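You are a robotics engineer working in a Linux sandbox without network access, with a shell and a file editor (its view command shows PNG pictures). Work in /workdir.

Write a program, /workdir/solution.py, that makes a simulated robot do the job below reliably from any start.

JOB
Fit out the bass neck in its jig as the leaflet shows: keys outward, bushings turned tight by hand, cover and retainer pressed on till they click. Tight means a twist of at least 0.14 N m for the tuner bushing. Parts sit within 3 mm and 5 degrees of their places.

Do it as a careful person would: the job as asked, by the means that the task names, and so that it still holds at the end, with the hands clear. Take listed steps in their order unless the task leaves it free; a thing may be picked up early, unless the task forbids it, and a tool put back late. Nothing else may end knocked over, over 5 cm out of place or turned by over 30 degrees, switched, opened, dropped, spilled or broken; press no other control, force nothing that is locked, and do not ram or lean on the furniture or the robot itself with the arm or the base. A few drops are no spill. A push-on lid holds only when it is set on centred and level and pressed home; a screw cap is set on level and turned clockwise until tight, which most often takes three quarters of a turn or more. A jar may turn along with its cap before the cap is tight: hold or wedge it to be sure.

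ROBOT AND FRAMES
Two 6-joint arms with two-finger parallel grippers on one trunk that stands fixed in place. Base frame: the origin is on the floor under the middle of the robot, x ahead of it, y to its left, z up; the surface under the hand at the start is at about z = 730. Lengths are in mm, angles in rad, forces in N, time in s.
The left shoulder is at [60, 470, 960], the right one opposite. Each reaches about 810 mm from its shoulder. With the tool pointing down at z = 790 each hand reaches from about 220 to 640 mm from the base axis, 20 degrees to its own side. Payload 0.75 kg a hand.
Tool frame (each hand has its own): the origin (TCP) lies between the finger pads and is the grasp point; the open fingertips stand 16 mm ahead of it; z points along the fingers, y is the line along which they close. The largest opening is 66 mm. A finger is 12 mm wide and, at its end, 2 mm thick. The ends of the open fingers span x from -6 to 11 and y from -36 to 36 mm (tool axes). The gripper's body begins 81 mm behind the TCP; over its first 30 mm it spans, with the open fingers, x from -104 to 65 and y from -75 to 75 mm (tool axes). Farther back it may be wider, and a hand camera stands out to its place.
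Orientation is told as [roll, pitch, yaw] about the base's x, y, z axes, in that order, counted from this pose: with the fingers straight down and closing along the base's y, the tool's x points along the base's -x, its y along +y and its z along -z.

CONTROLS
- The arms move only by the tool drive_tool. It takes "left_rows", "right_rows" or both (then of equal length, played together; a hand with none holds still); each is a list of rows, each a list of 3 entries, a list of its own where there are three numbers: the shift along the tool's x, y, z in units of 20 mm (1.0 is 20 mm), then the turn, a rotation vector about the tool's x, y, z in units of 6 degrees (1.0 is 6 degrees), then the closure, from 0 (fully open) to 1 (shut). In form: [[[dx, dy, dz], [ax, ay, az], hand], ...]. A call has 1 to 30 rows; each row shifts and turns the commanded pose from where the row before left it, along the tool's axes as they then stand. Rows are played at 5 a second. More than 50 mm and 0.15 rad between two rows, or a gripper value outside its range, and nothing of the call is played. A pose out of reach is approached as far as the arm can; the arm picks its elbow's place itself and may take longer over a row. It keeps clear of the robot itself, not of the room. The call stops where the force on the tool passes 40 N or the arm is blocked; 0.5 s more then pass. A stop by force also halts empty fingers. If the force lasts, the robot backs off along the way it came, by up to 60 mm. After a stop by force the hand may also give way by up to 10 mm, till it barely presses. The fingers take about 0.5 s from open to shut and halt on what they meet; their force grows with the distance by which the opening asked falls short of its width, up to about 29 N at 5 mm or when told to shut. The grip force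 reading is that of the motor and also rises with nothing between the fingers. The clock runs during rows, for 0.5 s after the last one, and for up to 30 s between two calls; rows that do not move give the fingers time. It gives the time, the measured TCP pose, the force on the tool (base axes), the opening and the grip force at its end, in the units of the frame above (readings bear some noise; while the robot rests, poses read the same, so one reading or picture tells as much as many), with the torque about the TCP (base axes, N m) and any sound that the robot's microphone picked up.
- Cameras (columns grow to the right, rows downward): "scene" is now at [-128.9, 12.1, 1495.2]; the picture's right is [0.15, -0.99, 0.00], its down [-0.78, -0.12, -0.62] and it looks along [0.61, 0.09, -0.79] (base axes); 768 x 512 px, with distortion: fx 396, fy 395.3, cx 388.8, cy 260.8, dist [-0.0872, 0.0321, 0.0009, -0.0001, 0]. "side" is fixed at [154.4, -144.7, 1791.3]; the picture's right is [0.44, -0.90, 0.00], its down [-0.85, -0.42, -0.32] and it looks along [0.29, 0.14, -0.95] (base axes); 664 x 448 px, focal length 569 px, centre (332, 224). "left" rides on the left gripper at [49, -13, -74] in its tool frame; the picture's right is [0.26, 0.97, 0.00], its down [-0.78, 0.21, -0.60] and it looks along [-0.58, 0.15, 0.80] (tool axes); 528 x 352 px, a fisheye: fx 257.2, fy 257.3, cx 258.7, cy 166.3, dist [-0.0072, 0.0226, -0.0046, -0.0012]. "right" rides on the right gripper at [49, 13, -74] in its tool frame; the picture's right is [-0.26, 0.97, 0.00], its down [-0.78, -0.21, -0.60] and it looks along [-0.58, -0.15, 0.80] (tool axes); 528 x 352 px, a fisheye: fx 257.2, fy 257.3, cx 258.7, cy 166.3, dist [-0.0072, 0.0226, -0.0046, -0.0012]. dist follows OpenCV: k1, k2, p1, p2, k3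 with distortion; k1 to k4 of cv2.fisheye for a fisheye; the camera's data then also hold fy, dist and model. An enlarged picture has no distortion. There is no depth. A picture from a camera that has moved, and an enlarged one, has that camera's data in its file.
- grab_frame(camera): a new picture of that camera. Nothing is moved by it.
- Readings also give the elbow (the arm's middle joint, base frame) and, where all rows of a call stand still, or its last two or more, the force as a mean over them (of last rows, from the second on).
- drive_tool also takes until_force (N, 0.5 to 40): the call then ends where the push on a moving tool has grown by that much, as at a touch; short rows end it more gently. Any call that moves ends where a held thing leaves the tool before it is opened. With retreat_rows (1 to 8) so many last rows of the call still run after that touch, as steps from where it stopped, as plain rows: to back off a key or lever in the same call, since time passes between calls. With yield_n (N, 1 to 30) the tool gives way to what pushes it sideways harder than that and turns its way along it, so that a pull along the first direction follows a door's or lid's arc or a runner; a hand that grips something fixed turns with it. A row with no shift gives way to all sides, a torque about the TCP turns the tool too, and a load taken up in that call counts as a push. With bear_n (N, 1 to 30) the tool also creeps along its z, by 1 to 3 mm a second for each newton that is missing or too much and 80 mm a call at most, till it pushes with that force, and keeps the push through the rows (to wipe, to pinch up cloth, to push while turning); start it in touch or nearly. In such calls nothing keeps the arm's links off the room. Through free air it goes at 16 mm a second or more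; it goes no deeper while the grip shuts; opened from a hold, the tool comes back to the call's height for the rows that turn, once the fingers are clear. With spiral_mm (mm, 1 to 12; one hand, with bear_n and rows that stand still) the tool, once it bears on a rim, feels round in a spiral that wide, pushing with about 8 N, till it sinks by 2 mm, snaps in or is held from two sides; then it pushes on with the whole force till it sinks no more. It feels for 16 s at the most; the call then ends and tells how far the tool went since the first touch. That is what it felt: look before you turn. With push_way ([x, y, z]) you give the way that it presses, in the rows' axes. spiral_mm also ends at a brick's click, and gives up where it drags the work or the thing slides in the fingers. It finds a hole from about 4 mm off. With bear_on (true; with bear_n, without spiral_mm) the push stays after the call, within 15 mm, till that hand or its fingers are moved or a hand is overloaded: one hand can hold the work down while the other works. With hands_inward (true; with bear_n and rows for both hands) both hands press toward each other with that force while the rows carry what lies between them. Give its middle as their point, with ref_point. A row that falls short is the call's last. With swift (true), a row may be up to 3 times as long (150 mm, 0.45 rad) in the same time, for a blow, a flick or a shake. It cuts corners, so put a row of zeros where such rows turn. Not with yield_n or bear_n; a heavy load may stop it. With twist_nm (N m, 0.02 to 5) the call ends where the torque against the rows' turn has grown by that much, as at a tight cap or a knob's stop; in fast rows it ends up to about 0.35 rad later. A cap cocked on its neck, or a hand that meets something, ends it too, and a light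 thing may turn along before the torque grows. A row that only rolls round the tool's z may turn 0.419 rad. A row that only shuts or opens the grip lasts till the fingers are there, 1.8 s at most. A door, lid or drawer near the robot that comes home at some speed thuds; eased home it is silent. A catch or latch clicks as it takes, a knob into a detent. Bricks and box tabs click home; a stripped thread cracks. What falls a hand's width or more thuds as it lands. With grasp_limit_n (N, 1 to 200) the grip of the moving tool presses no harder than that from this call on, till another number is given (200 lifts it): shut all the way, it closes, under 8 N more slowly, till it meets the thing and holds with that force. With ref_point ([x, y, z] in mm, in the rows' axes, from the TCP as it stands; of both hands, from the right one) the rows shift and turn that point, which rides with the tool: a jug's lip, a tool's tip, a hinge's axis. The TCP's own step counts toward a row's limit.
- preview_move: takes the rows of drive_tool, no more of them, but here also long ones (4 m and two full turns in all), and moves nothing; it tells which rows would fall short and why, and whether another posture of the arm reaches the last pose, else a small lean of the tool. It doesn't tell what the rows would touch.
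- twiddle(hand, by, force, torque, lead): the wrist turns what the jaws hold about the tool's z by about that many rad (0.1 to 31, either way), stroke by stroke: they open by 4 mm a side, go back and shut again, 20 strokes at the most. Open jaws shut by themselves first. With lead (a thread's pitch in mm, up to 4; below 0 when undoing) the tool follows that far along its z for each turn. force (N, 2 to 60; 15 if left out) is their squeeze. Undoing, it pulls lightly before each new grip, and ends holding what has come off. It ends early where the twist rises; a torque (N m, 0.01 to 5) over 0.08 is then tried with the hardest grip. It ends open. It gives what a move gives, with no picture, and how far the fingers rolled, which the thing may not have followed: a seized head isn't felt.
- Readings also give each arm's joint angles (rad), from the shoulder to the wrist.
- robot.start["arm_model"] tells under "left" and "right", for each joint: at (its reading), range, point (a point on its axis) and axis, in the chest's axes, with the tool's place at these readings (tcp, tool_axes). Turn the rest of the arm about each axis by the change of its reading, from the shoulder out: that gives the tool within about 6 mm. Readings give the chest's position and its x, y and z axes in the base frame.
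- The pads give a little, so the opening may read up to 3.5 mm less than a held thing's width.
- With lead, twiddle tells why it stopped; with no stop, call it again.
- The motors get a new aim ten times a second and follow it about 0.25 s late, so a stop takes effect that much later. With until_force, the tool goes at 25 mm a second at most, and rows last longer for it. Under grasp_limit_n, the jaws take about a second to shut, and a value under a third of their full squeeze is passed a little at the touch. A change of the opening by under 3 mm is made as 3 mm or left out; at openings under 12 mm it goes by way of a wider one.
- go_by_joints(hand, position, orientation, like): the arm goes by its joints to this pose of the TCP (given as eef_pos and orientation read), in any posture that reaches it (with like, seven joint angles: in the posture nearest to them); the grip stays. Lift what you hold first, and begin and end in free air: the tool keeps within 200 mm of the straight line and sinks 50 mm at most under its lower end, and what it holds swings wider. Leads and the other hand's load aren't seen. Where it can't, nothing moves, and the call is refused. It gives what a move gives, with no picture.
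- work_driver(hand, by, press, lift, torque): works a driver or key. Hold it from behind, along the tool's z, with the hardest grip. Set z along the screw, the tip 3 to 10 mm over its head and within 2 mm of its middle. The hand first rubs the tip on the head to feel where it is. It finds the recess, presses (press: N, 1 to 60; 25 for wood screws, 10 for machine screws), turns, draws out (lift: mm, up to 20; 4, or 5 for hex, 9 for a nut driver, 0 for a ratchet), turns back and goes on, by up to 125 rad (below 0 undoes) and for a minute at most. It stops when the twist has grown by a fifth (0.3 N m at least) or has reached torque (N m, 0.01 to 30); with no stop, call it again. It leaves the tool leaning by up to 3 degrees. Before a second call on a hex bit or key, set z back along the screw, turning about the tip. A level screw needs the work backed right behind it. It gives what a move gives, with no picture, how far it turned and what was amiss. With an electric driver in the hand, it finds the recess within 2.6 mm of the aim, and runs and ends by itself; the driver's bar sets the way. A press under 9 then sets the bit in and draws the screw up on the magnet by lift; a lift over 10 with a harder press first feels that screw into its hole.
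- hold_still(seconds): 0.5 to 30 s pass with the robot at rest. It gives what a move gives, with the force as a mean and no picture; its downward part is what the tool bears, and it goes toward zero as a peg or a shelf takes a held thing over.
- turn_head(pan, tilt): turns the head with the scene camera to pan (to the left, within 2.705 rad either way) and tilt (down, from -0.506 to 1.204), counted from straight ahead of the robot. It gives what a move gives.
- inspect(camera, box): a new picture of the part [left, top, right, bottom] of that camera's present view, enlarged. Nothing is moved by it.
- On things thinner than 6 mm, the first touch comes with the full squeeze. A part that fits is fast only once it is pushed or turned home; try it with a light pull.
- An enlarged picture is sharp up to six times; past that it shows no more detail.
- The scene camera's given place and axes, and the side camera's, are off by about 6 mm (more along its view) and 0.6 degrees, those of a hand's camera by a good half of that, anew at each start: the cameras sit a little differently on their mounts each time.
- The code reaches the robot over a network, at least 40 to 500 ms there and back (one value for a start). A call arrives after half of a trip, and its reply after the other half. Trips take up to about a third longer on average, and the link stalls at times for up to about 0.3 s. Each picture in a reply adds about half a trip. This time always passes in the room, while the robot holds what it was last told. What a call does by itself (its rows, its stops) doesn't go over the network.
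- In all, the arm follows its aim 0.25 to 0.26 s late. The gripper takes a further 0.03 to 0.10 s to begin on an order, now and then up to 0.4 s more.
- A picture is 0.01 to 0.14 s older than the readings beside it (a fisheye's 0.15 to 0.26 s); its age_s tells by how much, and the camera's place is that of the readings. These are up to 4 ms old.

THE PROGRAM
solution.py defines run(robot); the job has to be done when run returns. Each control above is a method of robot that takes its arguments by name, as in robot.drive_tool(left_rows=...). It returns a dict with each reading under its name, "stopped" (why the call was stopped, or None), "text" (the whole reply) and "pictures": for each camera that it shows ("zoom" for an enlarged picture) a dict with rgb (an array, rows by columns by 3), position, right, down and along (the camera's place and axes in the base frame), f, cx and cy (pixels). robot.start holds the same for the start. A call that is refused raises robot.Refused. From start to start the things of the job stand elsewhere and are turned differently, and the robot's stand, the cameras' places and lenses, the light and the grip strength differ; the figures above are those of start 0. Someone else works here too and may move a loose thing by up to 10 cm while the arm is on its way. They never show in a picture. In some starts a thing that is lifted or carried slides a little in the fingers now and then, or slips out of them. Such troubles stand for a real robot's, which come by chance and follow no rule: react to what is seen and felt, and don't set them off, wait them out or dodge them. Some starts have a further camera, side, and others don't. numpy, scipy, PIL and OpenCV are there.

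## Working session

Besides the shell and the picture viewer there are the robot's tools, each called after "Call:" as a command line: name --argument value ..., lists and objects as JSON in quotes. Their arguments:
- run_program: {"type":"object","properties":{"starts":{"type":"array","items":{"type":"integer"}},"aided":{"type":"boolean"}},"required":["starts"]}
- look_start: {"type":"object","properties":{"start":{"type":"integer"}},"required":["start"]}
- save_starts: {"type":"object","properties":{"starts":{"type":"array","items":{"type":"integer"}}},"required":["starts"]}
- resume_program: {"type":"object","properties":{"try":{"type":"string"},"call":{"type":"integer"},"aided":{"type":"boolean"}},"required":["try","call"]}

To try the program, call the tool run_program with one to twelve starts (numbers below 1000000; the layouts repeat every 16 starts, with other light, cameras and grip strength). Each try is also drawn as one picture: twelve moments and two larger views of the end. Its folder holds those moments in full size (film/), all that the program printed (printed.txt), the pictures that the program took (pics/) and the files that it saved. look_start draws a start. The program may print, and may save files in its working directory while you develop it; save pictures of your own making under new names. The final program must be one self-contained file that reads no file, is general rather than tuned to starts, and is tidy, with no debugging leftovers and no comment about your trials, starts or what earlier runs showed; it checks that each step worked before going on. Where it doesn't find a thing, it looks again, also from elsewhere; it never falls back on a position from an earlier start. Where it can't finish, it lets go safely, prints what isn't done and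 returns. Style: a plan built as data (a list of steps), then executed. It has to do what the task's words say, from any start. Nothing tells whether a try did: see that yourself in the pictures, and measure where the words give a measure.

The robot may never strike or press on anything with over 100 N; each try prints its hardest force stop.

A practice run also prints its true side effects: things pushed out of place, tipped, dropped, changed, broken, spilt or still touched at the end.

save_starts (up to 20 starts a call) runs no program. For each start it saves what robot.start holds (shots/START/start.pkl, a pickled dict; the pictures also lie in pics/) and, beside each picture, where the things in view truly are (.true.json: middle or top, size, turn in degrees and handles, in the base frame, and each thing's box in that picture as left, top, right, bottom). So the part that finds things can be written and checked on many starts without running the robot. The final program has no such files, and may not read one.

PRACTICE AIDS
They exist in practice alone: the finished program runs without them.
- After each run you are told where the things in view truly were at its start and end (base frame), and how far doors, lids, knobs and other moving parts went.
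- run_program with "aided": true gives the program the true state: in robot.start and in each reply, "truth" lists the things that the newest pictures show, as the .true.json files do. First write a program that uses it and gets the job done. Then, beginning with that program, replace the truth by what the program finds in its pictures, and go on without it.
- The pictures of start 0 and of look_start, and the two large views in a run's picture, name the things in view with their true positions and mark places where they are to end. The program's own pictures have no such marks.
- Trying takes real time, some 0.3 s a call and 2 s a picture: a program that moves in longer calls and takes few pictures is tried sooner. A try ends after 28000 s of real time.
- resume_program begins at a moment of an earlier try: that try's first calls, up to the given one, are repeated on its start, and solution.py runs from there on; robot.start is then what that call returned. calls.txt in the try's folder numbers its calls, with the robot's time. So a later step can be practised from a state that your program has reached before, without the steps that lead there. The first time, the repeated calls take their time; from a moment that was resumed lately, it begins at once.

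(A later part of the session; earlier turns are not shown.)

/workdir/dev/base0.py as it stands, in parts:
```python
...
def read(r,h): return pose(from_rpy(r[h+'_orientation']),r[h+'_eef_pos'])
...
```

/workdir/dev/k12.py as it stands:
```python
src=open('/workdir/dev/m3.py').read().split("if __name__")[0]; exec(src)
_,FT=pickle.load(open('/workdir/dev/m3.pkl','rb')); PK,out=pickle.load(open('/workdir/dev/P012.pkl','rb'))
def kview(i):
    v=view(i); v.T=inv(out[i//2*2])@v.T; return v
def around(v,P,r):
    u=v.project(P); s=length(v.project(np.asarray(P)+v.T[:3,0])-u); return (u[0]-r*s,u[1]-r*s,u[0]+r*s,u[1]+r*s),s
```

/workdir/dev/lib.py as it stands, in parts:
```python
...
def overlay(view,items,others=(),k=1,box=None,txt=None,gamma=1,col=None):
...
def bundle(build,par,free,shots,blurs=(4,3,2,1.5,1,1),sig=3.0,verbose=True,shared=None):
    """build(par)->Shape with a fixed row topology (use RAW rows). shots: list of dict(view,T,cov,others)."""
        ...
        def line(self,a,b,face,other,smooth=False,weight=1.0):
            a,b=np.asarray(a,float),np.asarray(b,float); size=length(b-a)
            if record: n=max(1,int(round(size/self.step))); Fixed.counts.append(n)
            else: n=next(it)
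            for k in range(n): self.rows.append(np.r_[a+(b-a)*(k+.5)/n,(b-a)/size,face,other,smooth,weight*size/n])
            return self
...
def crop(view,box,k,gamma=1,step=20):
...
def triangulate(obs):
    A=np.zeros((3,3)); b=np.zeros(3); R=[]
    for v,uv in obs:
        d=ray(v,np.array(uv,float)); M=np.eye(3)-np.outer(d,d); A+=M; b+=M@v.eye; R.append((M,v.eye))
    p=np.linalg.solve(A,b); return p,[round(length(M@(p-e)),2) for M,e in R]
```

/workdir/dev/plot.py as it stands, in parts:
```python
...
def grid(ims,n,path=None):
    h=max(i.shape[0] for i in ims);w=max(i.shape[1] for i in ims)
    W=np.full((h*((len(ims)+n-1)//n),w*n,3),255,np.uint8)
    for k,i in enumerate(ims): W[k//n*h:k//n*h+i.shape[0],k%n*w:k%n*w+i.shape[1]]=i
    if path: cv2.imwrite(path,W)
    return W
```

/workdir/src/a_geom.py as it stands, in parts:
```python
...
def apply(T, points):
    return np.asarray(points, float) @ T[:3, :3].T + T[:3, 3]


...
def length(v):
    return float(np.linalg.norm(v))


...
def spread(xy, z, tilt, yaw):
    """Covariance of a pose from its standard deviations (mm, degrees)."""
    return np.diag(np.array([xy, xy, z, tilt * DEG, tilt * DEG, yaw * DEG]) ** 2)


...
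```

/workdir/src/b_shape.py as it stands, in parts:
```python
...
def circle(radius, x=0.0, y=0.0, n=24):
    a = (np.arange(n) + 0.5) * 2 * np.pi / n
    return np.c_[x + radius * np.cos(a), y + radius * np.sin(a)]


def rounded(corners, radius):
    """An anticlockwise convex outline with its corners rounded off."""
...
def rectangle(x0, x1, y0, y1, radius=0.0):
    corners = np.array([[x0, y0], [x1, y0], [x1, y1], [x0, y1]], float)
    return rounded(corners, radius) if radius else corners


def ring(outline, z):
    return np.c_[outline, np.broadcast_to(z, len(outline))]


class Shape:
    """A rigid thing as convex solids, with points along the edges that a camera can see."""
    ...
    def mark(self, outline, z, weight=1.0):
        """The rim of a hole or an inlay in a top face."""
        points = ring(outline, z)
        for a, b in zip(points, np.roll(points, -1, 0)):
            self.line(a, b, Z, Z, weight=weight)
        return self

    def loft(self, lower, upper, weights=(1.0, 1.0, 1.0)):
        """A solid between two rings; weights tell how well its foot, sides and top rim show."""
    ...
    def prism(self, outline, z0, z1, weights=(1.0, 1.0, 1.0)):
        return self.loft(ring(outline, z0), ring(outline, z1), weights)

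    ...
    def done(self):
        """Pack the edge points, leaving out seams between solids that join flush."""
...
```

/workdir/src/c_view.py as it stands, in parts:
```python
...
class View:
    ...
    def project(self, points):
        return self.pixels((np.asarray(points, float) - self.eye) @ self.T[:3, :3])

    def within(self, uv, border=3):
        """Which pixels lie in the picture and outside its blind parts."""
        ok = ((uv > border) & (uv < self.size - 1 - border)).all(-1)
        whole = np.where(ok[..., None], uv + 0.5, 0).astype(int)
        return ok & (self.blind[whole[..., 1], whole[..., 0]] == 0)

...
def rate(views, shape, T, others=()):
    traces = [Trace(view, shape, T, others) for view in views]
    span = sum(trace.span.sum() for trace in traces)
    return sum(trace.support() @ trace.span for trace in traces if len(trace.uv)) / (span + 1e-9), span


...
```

View /tmp/a.png

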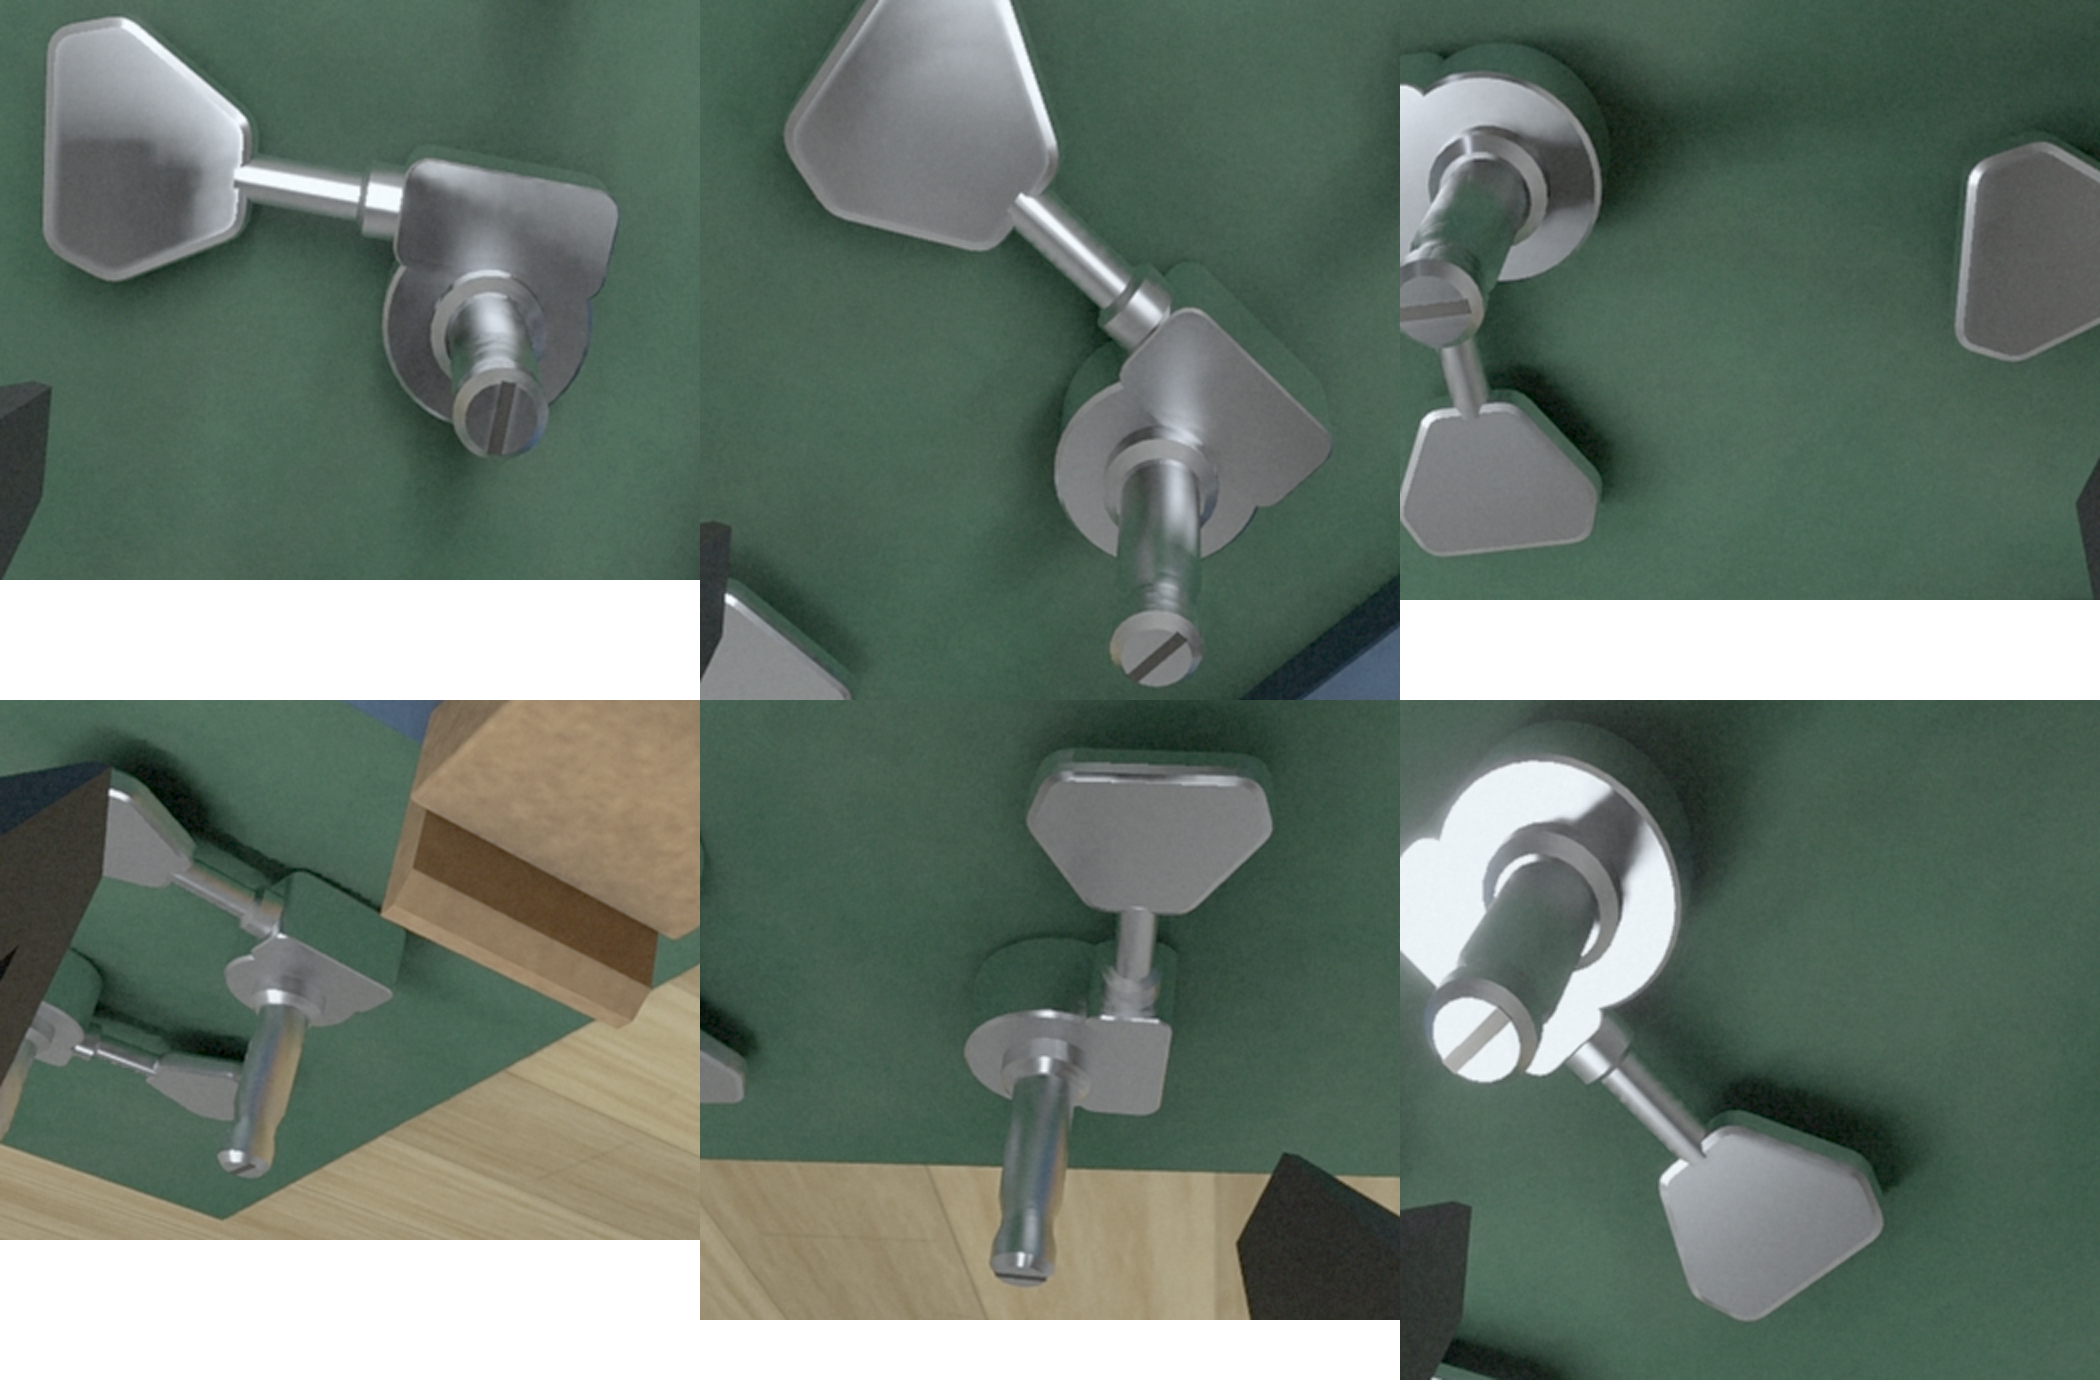

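```bash
cd /workdir && cat > dev/m5.py <<'E'
exec(open('/workdir/dev/k12.py').read())
def bar(r,y,z,x0,x1,n=12):
    c=circle(r,y,z,n); return np.c_[np.full(n,x0),c],np.c_[np.full(n,x1),c]
def tuner(p):
    globals().update({'_'+k:v for k,v in p.items()})
    S=Shape(1.5)
    S.prism(circle(_R,n=32),0,_h,(.3,.3,1)).prism(rectangle(-_bx,_bx,-_by1,-_by0,2.5),0,_h,(.3,.3,1))
    S.prism(circle(_cr),_h,_cz,(.3,0,.5)).prism(circle(_pr),_cz,_pz,(0,1,0))
    S.loft(ring(circle(_hr),_hz0),ring(circle(_hr),_hz),(0,1,.5)).loft(ring(circle(_hr),_hz),ring(circle(_tr),_tz),(0,0,1))
    S.prism(circle(3.6),_pz,_hz0,(0,0,0))
    S.loft(*bar(_sr,-_sy,_sz,_s1,_k0+1),(0,.5,0)).loft(*bar(_s0r,-_sy,_sz,_bx-1,_s1),(0,.5,.3))
    S.prism(rounded(np.array([[_k0,-_w0],[_k1,-_w1],[_k2,-_w2],[_k2,_w2],[_k1,_w1],[_k0,_w0]])-(0,_sy),3),_kz0,_kz,(.2,0,1))
    return S.done()
PT=dict(R=13,h=15,bx=13,by0=4,by1=18,cr=6.5,cz=17,pr=4.6,pz=40,hr=4.6,hz0=47,hz=49.5,tr=3.6,tz=51.5,sr=2.5,sy=11.5,sz=7.5,s1=17,s0r=4,k0=32,k1=49,k2=56,w0=6,w1=14.5,w2=11,kz0=4.5,kz=10.5)
def gather(P,ids,r=170):
    vs=[]
    for i in ids:
        v=kview(i)
        if length(v.eye-P)<r and v.within(v.project(P),15): vs.append(v); v.i=i
    return vs
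def show(S,shots,r,n=12):
    ims=[]
    for s in shots:
        c=apply(s['T'],S.corners.mean(0))
        for v in sorted([v for v in s['views'] if v.model is None],key=lambda v:length(v.eye-c))[:-(-n//len(shots))]:
            b,sc=around(v,c,r); ims.append(overlay(v,[(S,s['T'])],k=380/(2*r*sc),box=b,gamma=.7,txt=str(v.i)))
    return ims[:n]
if __name__=='__main__':
    shots=[]
    for x,y,yaw in ((546,362,173),(622,368,3),(540,266,-90),(540,204,-90),(626,178,173)):
        T=at(x-294,y-95,0,(yaw+90)*DEG)@at(-21.5,6.5,0)
        shots.append(dict(views=gather(apply(T,(10,0,20)),range(96,178),190),T=T,cov=spread(2,.05,.1,2))); print(len(shots[-1]['views']))
    PT,S=bundle(tuner,PT,[k for k in PT if k not in('pz','hz0')],shots,blurs=(5,4,3,2,1.5,1.2),sig=1.5)
    for s in shots: print(gap(s['prior'],s['T'])*[1,1,1,57,57,57],rate(s['views'],S,s['T']))
    grid(show(S,shots,42,10),4,'/tmp/a.png')
E
python dev/m5.py
```

```text
6
2
17
2
0
R=12.74±0.01 h=15.35±0.05 bx=12.76±0.02 by0=5.40±0.07 by1=17.88±0.02 cr=6.97±0.02 cz=18.90±0.08 pr=4.60±0.02 hr=4.56±0.05 hz=49.50±1.50 tr=4.71±0.02 tz=50.72±0.05 sr=0.00±0.03 sy=11.01±0.05 sz=11.79±0.08 s1=16.98±0.08 s0r=3.41±0.06 k0=32.37±0.04 k1=47.07±0.10 k2=55.43±0.03 w0=6.91±0.05 w1=15.07±0.05 w2=12.01±0.08 kz0=8.48±0.15 kz=11.59±0.06
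[-0.53  0.61 -0.08 -0.01 -0.05 -0.3 ] (np.float64(0.5346338813464473), np.float64(2537.7547173909793))
[-1.25 -0.2   0.01  0.06 -0.02 -1.26] (np.float64(0.56449492190764), np.float64(723.4999547249314))
[-0.4   0.56  0.14 -0.1  -0.03 -0.55] (np.float64(0.6243257837353284), np.float64(13217.447147630606))
[-0.34  0.48 -0.01  0.02  0.02  0.13] (np.float64(0.6144211654837062), np.float64(580.9241930961407))
[0. 0. 0. 0. 0. 0.] (0.0, 0)
```

View /tmp/a.png

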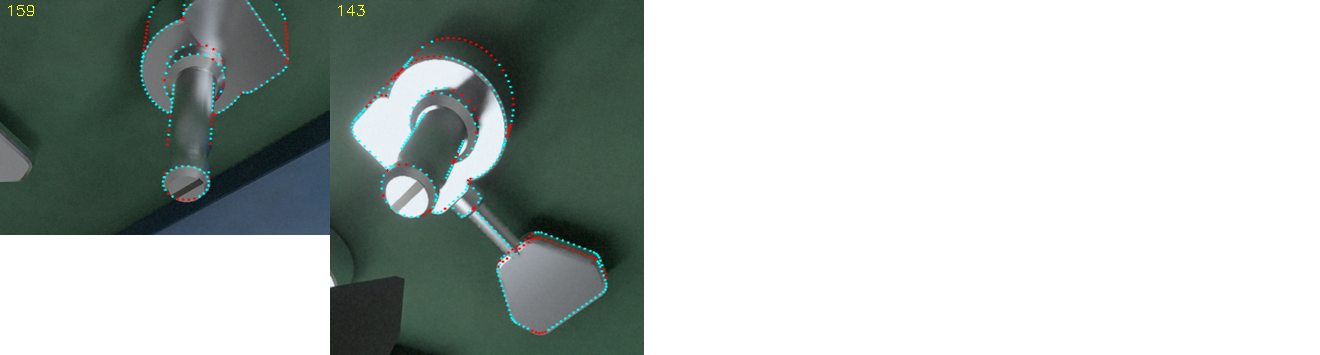

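```bash
cd /workdir && cat > /tmp/o.py <<'E'
exec(open('/workdir/dev/m5.py').read().split("if __name__=='__main__':\n    shots")[0])
S=tuner(PT); Ts=[at(x-294,y-95,0,(yaw+90)*DEG)@at(-21.5,6.5,0) for x,y,yaw in ((546,362,173),(622,368,3),(540,266,-90),(540,204,-90),(626,178,173))]
ims=[]
for i in (142,143,152,153,156,157):
    v=kview(i); im=overlay(v,[(S,T) for T in Ts],txt=str(i)); im[v.blind>0]//=2; im[v.blind>0,0]+=60; ims.append(im); print(v.eye)
grid(ims,4,'/tmp/a.png')
E
python /tmp/o.py
```

```text
[210.33 233.38 157.93]
[210.33 233.38 157.93]
[237.37 140.94 175.71]
[237.38 140.93 175.61]
[277.15 120.17 158.17]
[277.15 120.16 158.07]
```

View /tmp/a.png

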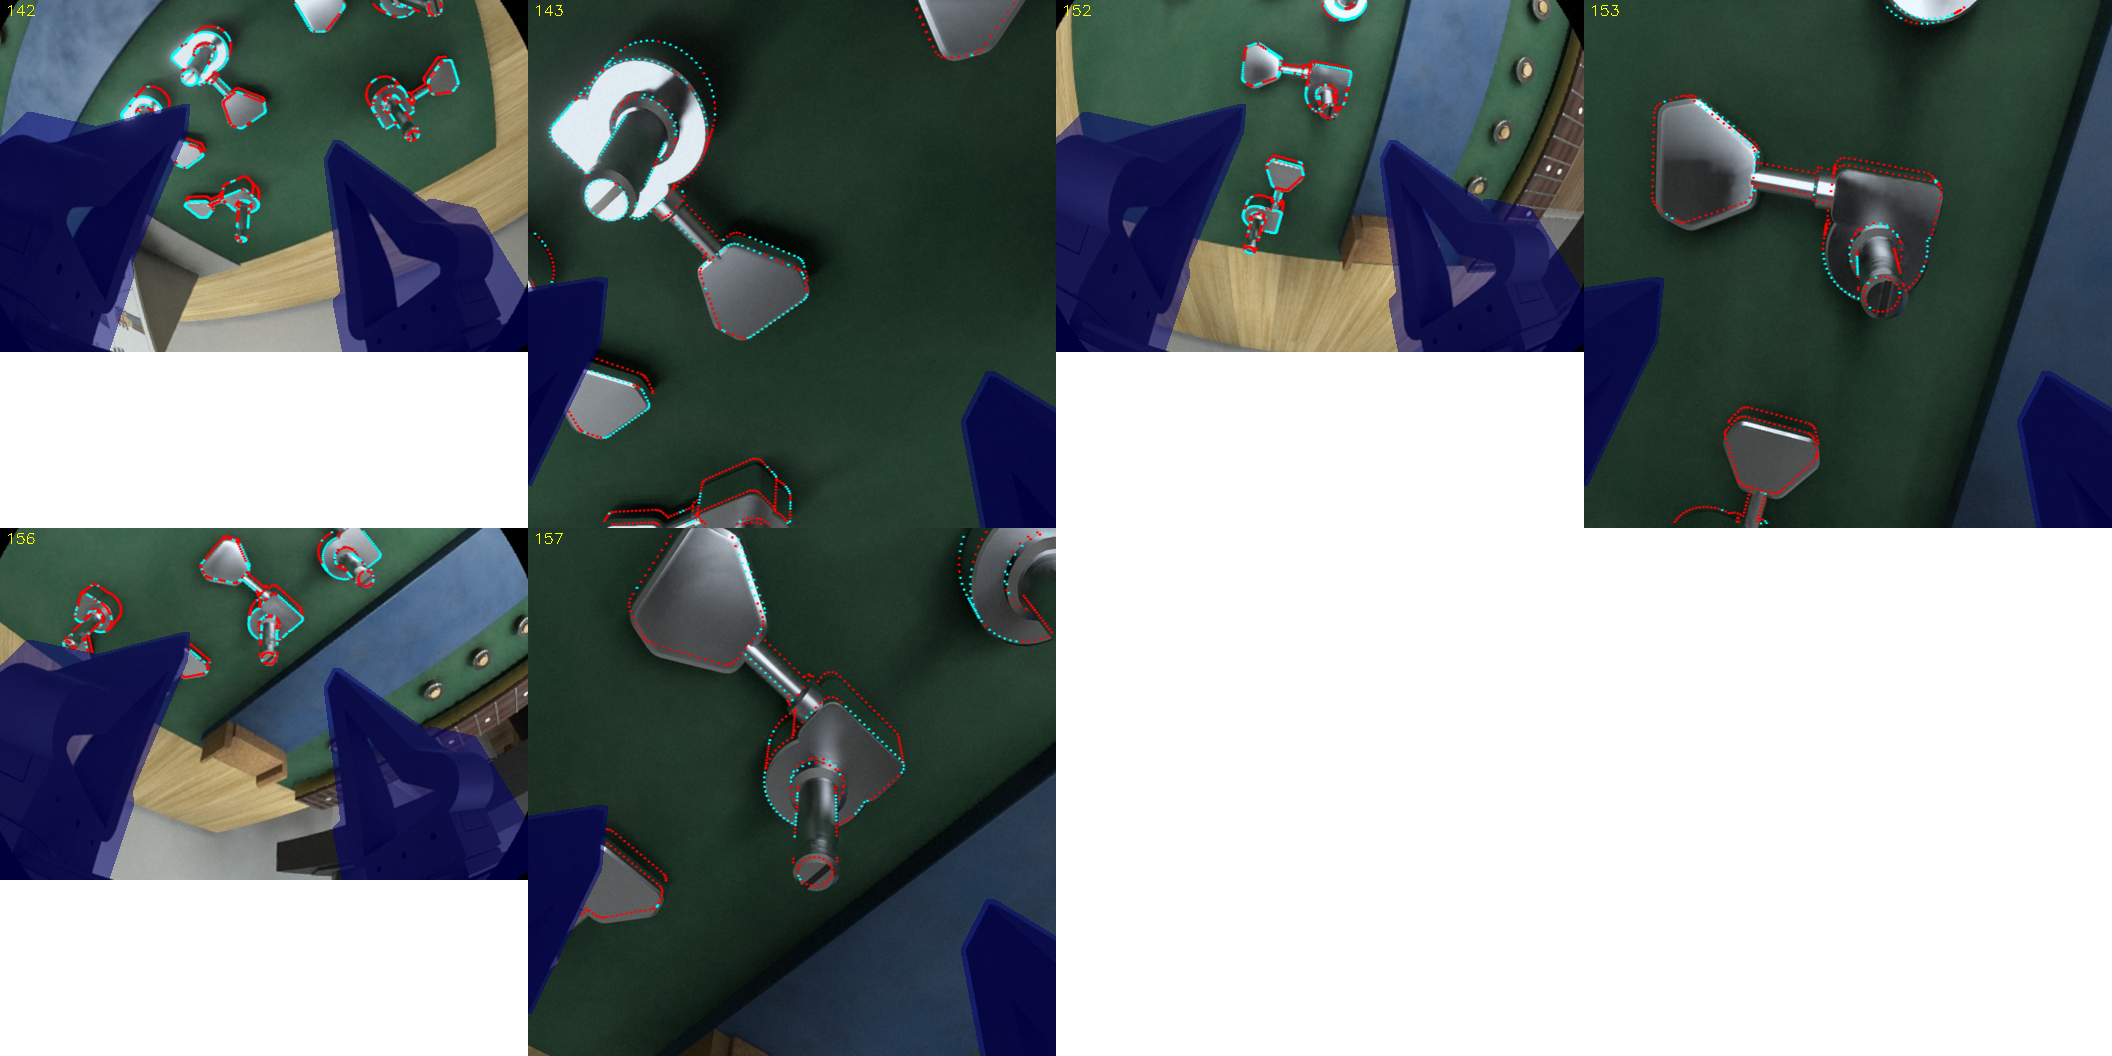

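```bash
cd /workdir && sed -i 's/range(96,178),190)/range(96,178),250)/; s/if k not in(.pz.,.hz0.)/if k not in("pz","hz0","sr","sz","hr","hz")/; s/PT=dict.*/PT=dict(R=12.8,h=15.2,bx=12.8,by0=5,by1=17.9,cr=6.8,cz=18.5,pr=4.6,pz=40,hr=4.6,hz0=47,hz=50,tr=3.6,tz=51.5,sr=2.5,sy=11,sz=9,s1=17,s0r=4,k0=32.3,k1=47,k2=55.5,w0=6.9,w1=15,w2=12,kz0=6.5,kz=11.5)/' dev/m5.py && python dev/m5.py && cp /tmp/a.png /tmp/a1.png && cat > /tmp/o.py <<'E'
exec(open('/workdir/dev/k12.py').read())
ims=[crop(kview(i),b,2,.6,1000) for i,b in ((61,(110,90,350,330)),(65,(90,180,440,430)),(71,(250,220,490,460)),(75,(0,130,240,460)),(81,(20,60,260,300)),(87,(0,110,340,460)),(39,(330,110,520,350)),(85,(290,330,490,500)),(167,(0,0,140,200)))]
grid(ims,3,'/tmp/a.png')
E
python /tmp/o.py
```

```text
16
9
23
7
3
R=12.85±0.01 h=15.05±0.03 bx=12.80±0.02 by0=5.42±0.07 by1=17.91±0.02 cr=6.96±0.02 cz=18.76±0.06 pr=4.56±0.01 tr=4.73±0.01 tz=50.57±0.04 sy=11.56±0.04 s1=16.65±0.08 s0r=4.19±0.06 k0=31.79±0.03 k1=46.97±0.09 k2=55.46±0.03 w0=6.57±0.05 w1=15.07±0.04 w2=12.15±0.07 kz0=11.28±0.08 kz=11.35±0.04
[-0.68  0.74  0.07  0.07  0.04  0.13] (np.float64(0.5713253667509787), np.float64(7587.416560452303))
[-1.24 -0.04  0.04  0.17 -0.13 -0.23] (np.float64(0.5683269842973537), np.float64(3421.6129956775))
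[-0.48  0.57  0.3  -0.12  0.02  0.01] (np.float64(0.6183827088887771), np.float64(15382.798794180113))
[-0.42  0.44 -0.04  0.01  0.01 -0.03] (np.float64(0.5667385680082013), np.float64(1924.4417674729348))
[ 0.96 -0.64  0.01  0.01 -0.01 -0.26] (np.float64(0.5892031456529253), np.float64(1124.4734012321053))
```

View /tmp/a1.png

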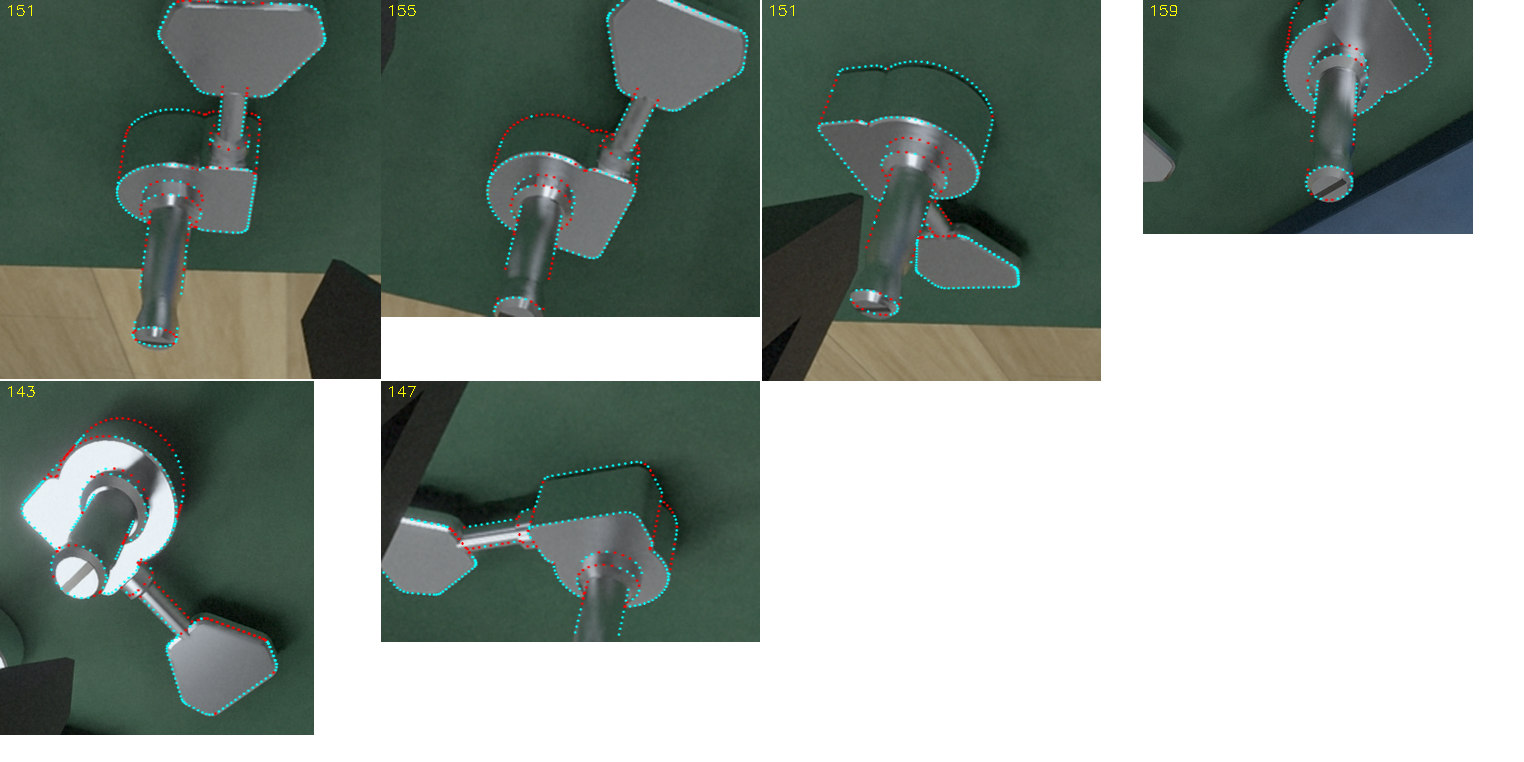

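View /tmp/a.png

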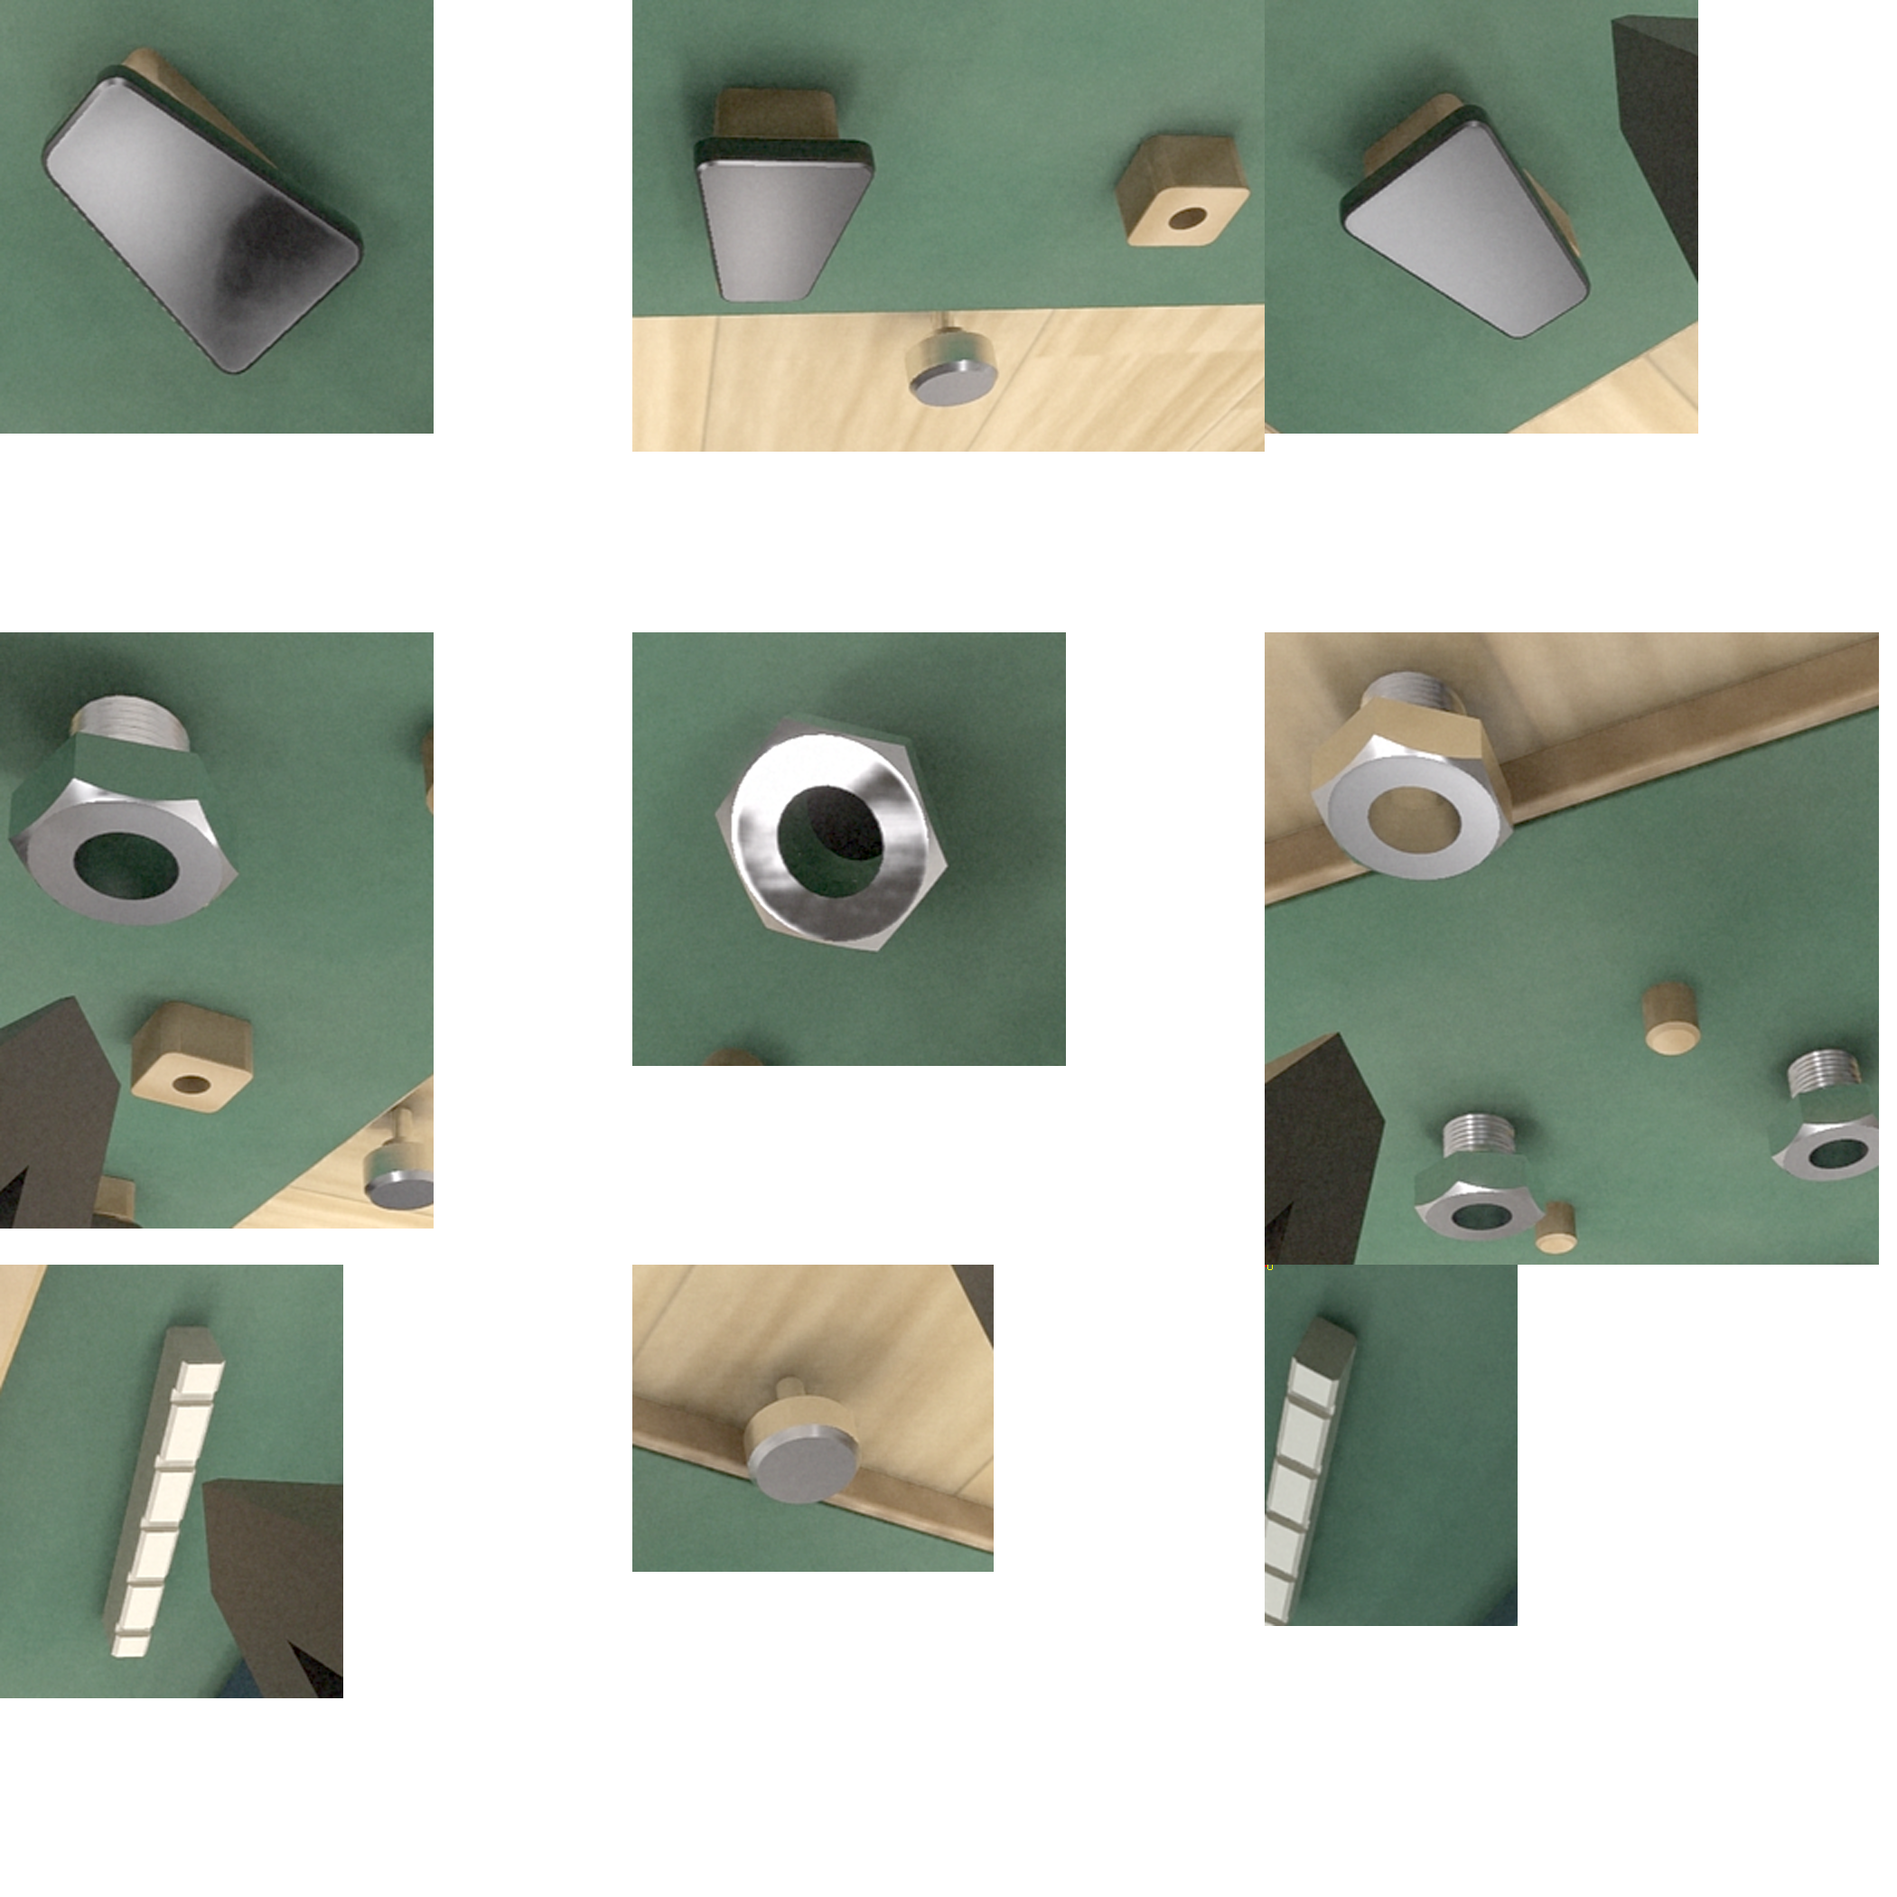

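```bash
cd /workdir && cat > dev/m6.py <<'E'
exec(open('/workdir/dev/m5.py').read().split("if __name__=='__main__':\n    shots")[0])
def G(p): globals().update({'_'+k:v for k,v in p.items()}); return Shape(1.)
def hexagon(af): a=np.arange(6)*np.pi/3; return af/np.sqrt(3)*np.c_[np.cos(a),np.sin(a)]
def bushing(p):
    S=G(p); return S.prism(circle(_tr),0,_z0,(.5,.5,0)).prism(hexagon(_af),_z0,_z1,(.5,.3,1)).prism(circle(_cr),_z1,_z2,(0,0,1)).mark(circle(_br),_z2).done()
def nut(p):
    S=G(p); S.prism(rectangle(-_l,_l,-_w,_w),0,_h,(.5,.5,1))
    for k in range(-2,3): S.line((k*_g,-_w,_h),(k*_g,_w,_h),Z,Z,weight=.01)
    return S.done()
def cover(p):
    S=G(p); return S.prism(rounded([[-_w0,-_l],[_w0,-_l],[_w1,_l],[-_w1,_l]],_r),_z0,_z1,(1,0,1)).done()
def retainer(p):
    S=G(p); return S.prism(circle(_pr,n=12),0,_z0,(.5,1,0)).prism(circle(_r),_z0,_z1,(1,1,1)).loft(ring(circle(_r),_z1),ring(circle(_r2),_z2),(0,0,1)).done()
ids=range(16,96); ims=[]
shots=[]
for x,y,z,yaw in ((385,-323,0,-72),(415,-405,-10,21),(445,-332,0,-158),(485,-402,-10,-1)):
    T=at(x-294,y-95,z,yaw*DEG); shots.append(dict(views=gather(apply(T,(0,0,15)),ids,200),T=T,cov=spread(2,.05,.1,2)))
p,S=bundle(bushing,dict(tr=6.3,z0=10,af=19,z1=16,cr=9.2,z2=17,br=5),'tr z0 af z1 cr z2 br'.split(),shots,blurs=(4,3,2,1.5,1.2),sig=1.); ims+=show(S,shots,16,4)
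T=at(72,-259,0,104*DEG); shots=[dict(views=gather(apply(T,(0,0,5)),list(ids)+list(range(162,178)),200),T=T,cov=spread(2,.05,.1,2))]
p,S=bundle(nut,dict(l=22.5,w=2.5,h=9,g=9),'l w h'.split(),shots,blurs=(4,3,2,1.5,1.2),sig=1.); ims+=show(S,shots,28,4)
c,e=triangulate([(kview(61),(228,215)),(kview(71),(383,346))]); print(c,e)
T=at(c[0],c[1],0); shots=[dict(views=gather(c,ids,200),T=T,cov=spread(2,.05,.1,2))]
p,S=bundle(cover,dict(w0=7,w1=11,l=16,r=3,z0=c[2]-3,z1=c[2]),'w0 w1 l r z0 z1'.split(),shots,blurs=(8,6,4,3,2,1.5,1.2),sig=1.); ims+=show(S,shots,22,4); print(shots[0]['T'])
c,e=triangulate([(kview(85),(385.5,443)),(kview(65),(267,395))]); print(c,e)
T=at(c[0],c[1],-10); shots=[dict(views=gather(c,ids,200),T=T,cov=spread(2,.05,.1,2))]
h=c[2]+10
p,S=bundle(retainer,dict(pr=2,z0=h-7,r=7,z1=h-1,r2=6,z2=h),'pr z0 r z1 r2 z2'.split(),shots,blurs=(4,3,2,1.5,1.2),sig=1.); ims+=show(S,shots,16,4)
grid(ims,4,'/tmp/a.png')
E
sed -i 's/c=apply(s\[.T.\],S.corners.mean(0))/c=apply(s["T"],S.corners.mean(0))/' dev/m5.py; python dev/m6.py
```

```text
tr=5.50±0.04 z0=10.47±0.06 af=18.90±0.02 z1=16.77±0.04 cr=9.32±0.01 z2=17.60±0.03 br=5.00±0.01
l=22.65±0.07 w=2.51±0.02 h=8.99±0.06
[ -14.72 -447.95   10.67] [2.31, 2.31]
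w0=5.45±0.03 w1=10.28±0.03 l=14.97±0.02 r=1.83±0.08 z0=12.37±0.07 z1=12.41±0.06
[[   1.      0.      0.    -16.  ]
 [  -0.      1.     -0.   -448.79]
 [  -0.      0.      1.      0.02]
 [   0.      0.      0.      1.  ]]
[  21.12 -501.19    8.43] [0.1, 0.1]
pr=1.88±0.13 z0=10.40±0.12 r=7.20±0.03 z1=18.64±0.08 r2=7.12±0.03 z2=18.65±0.08
```

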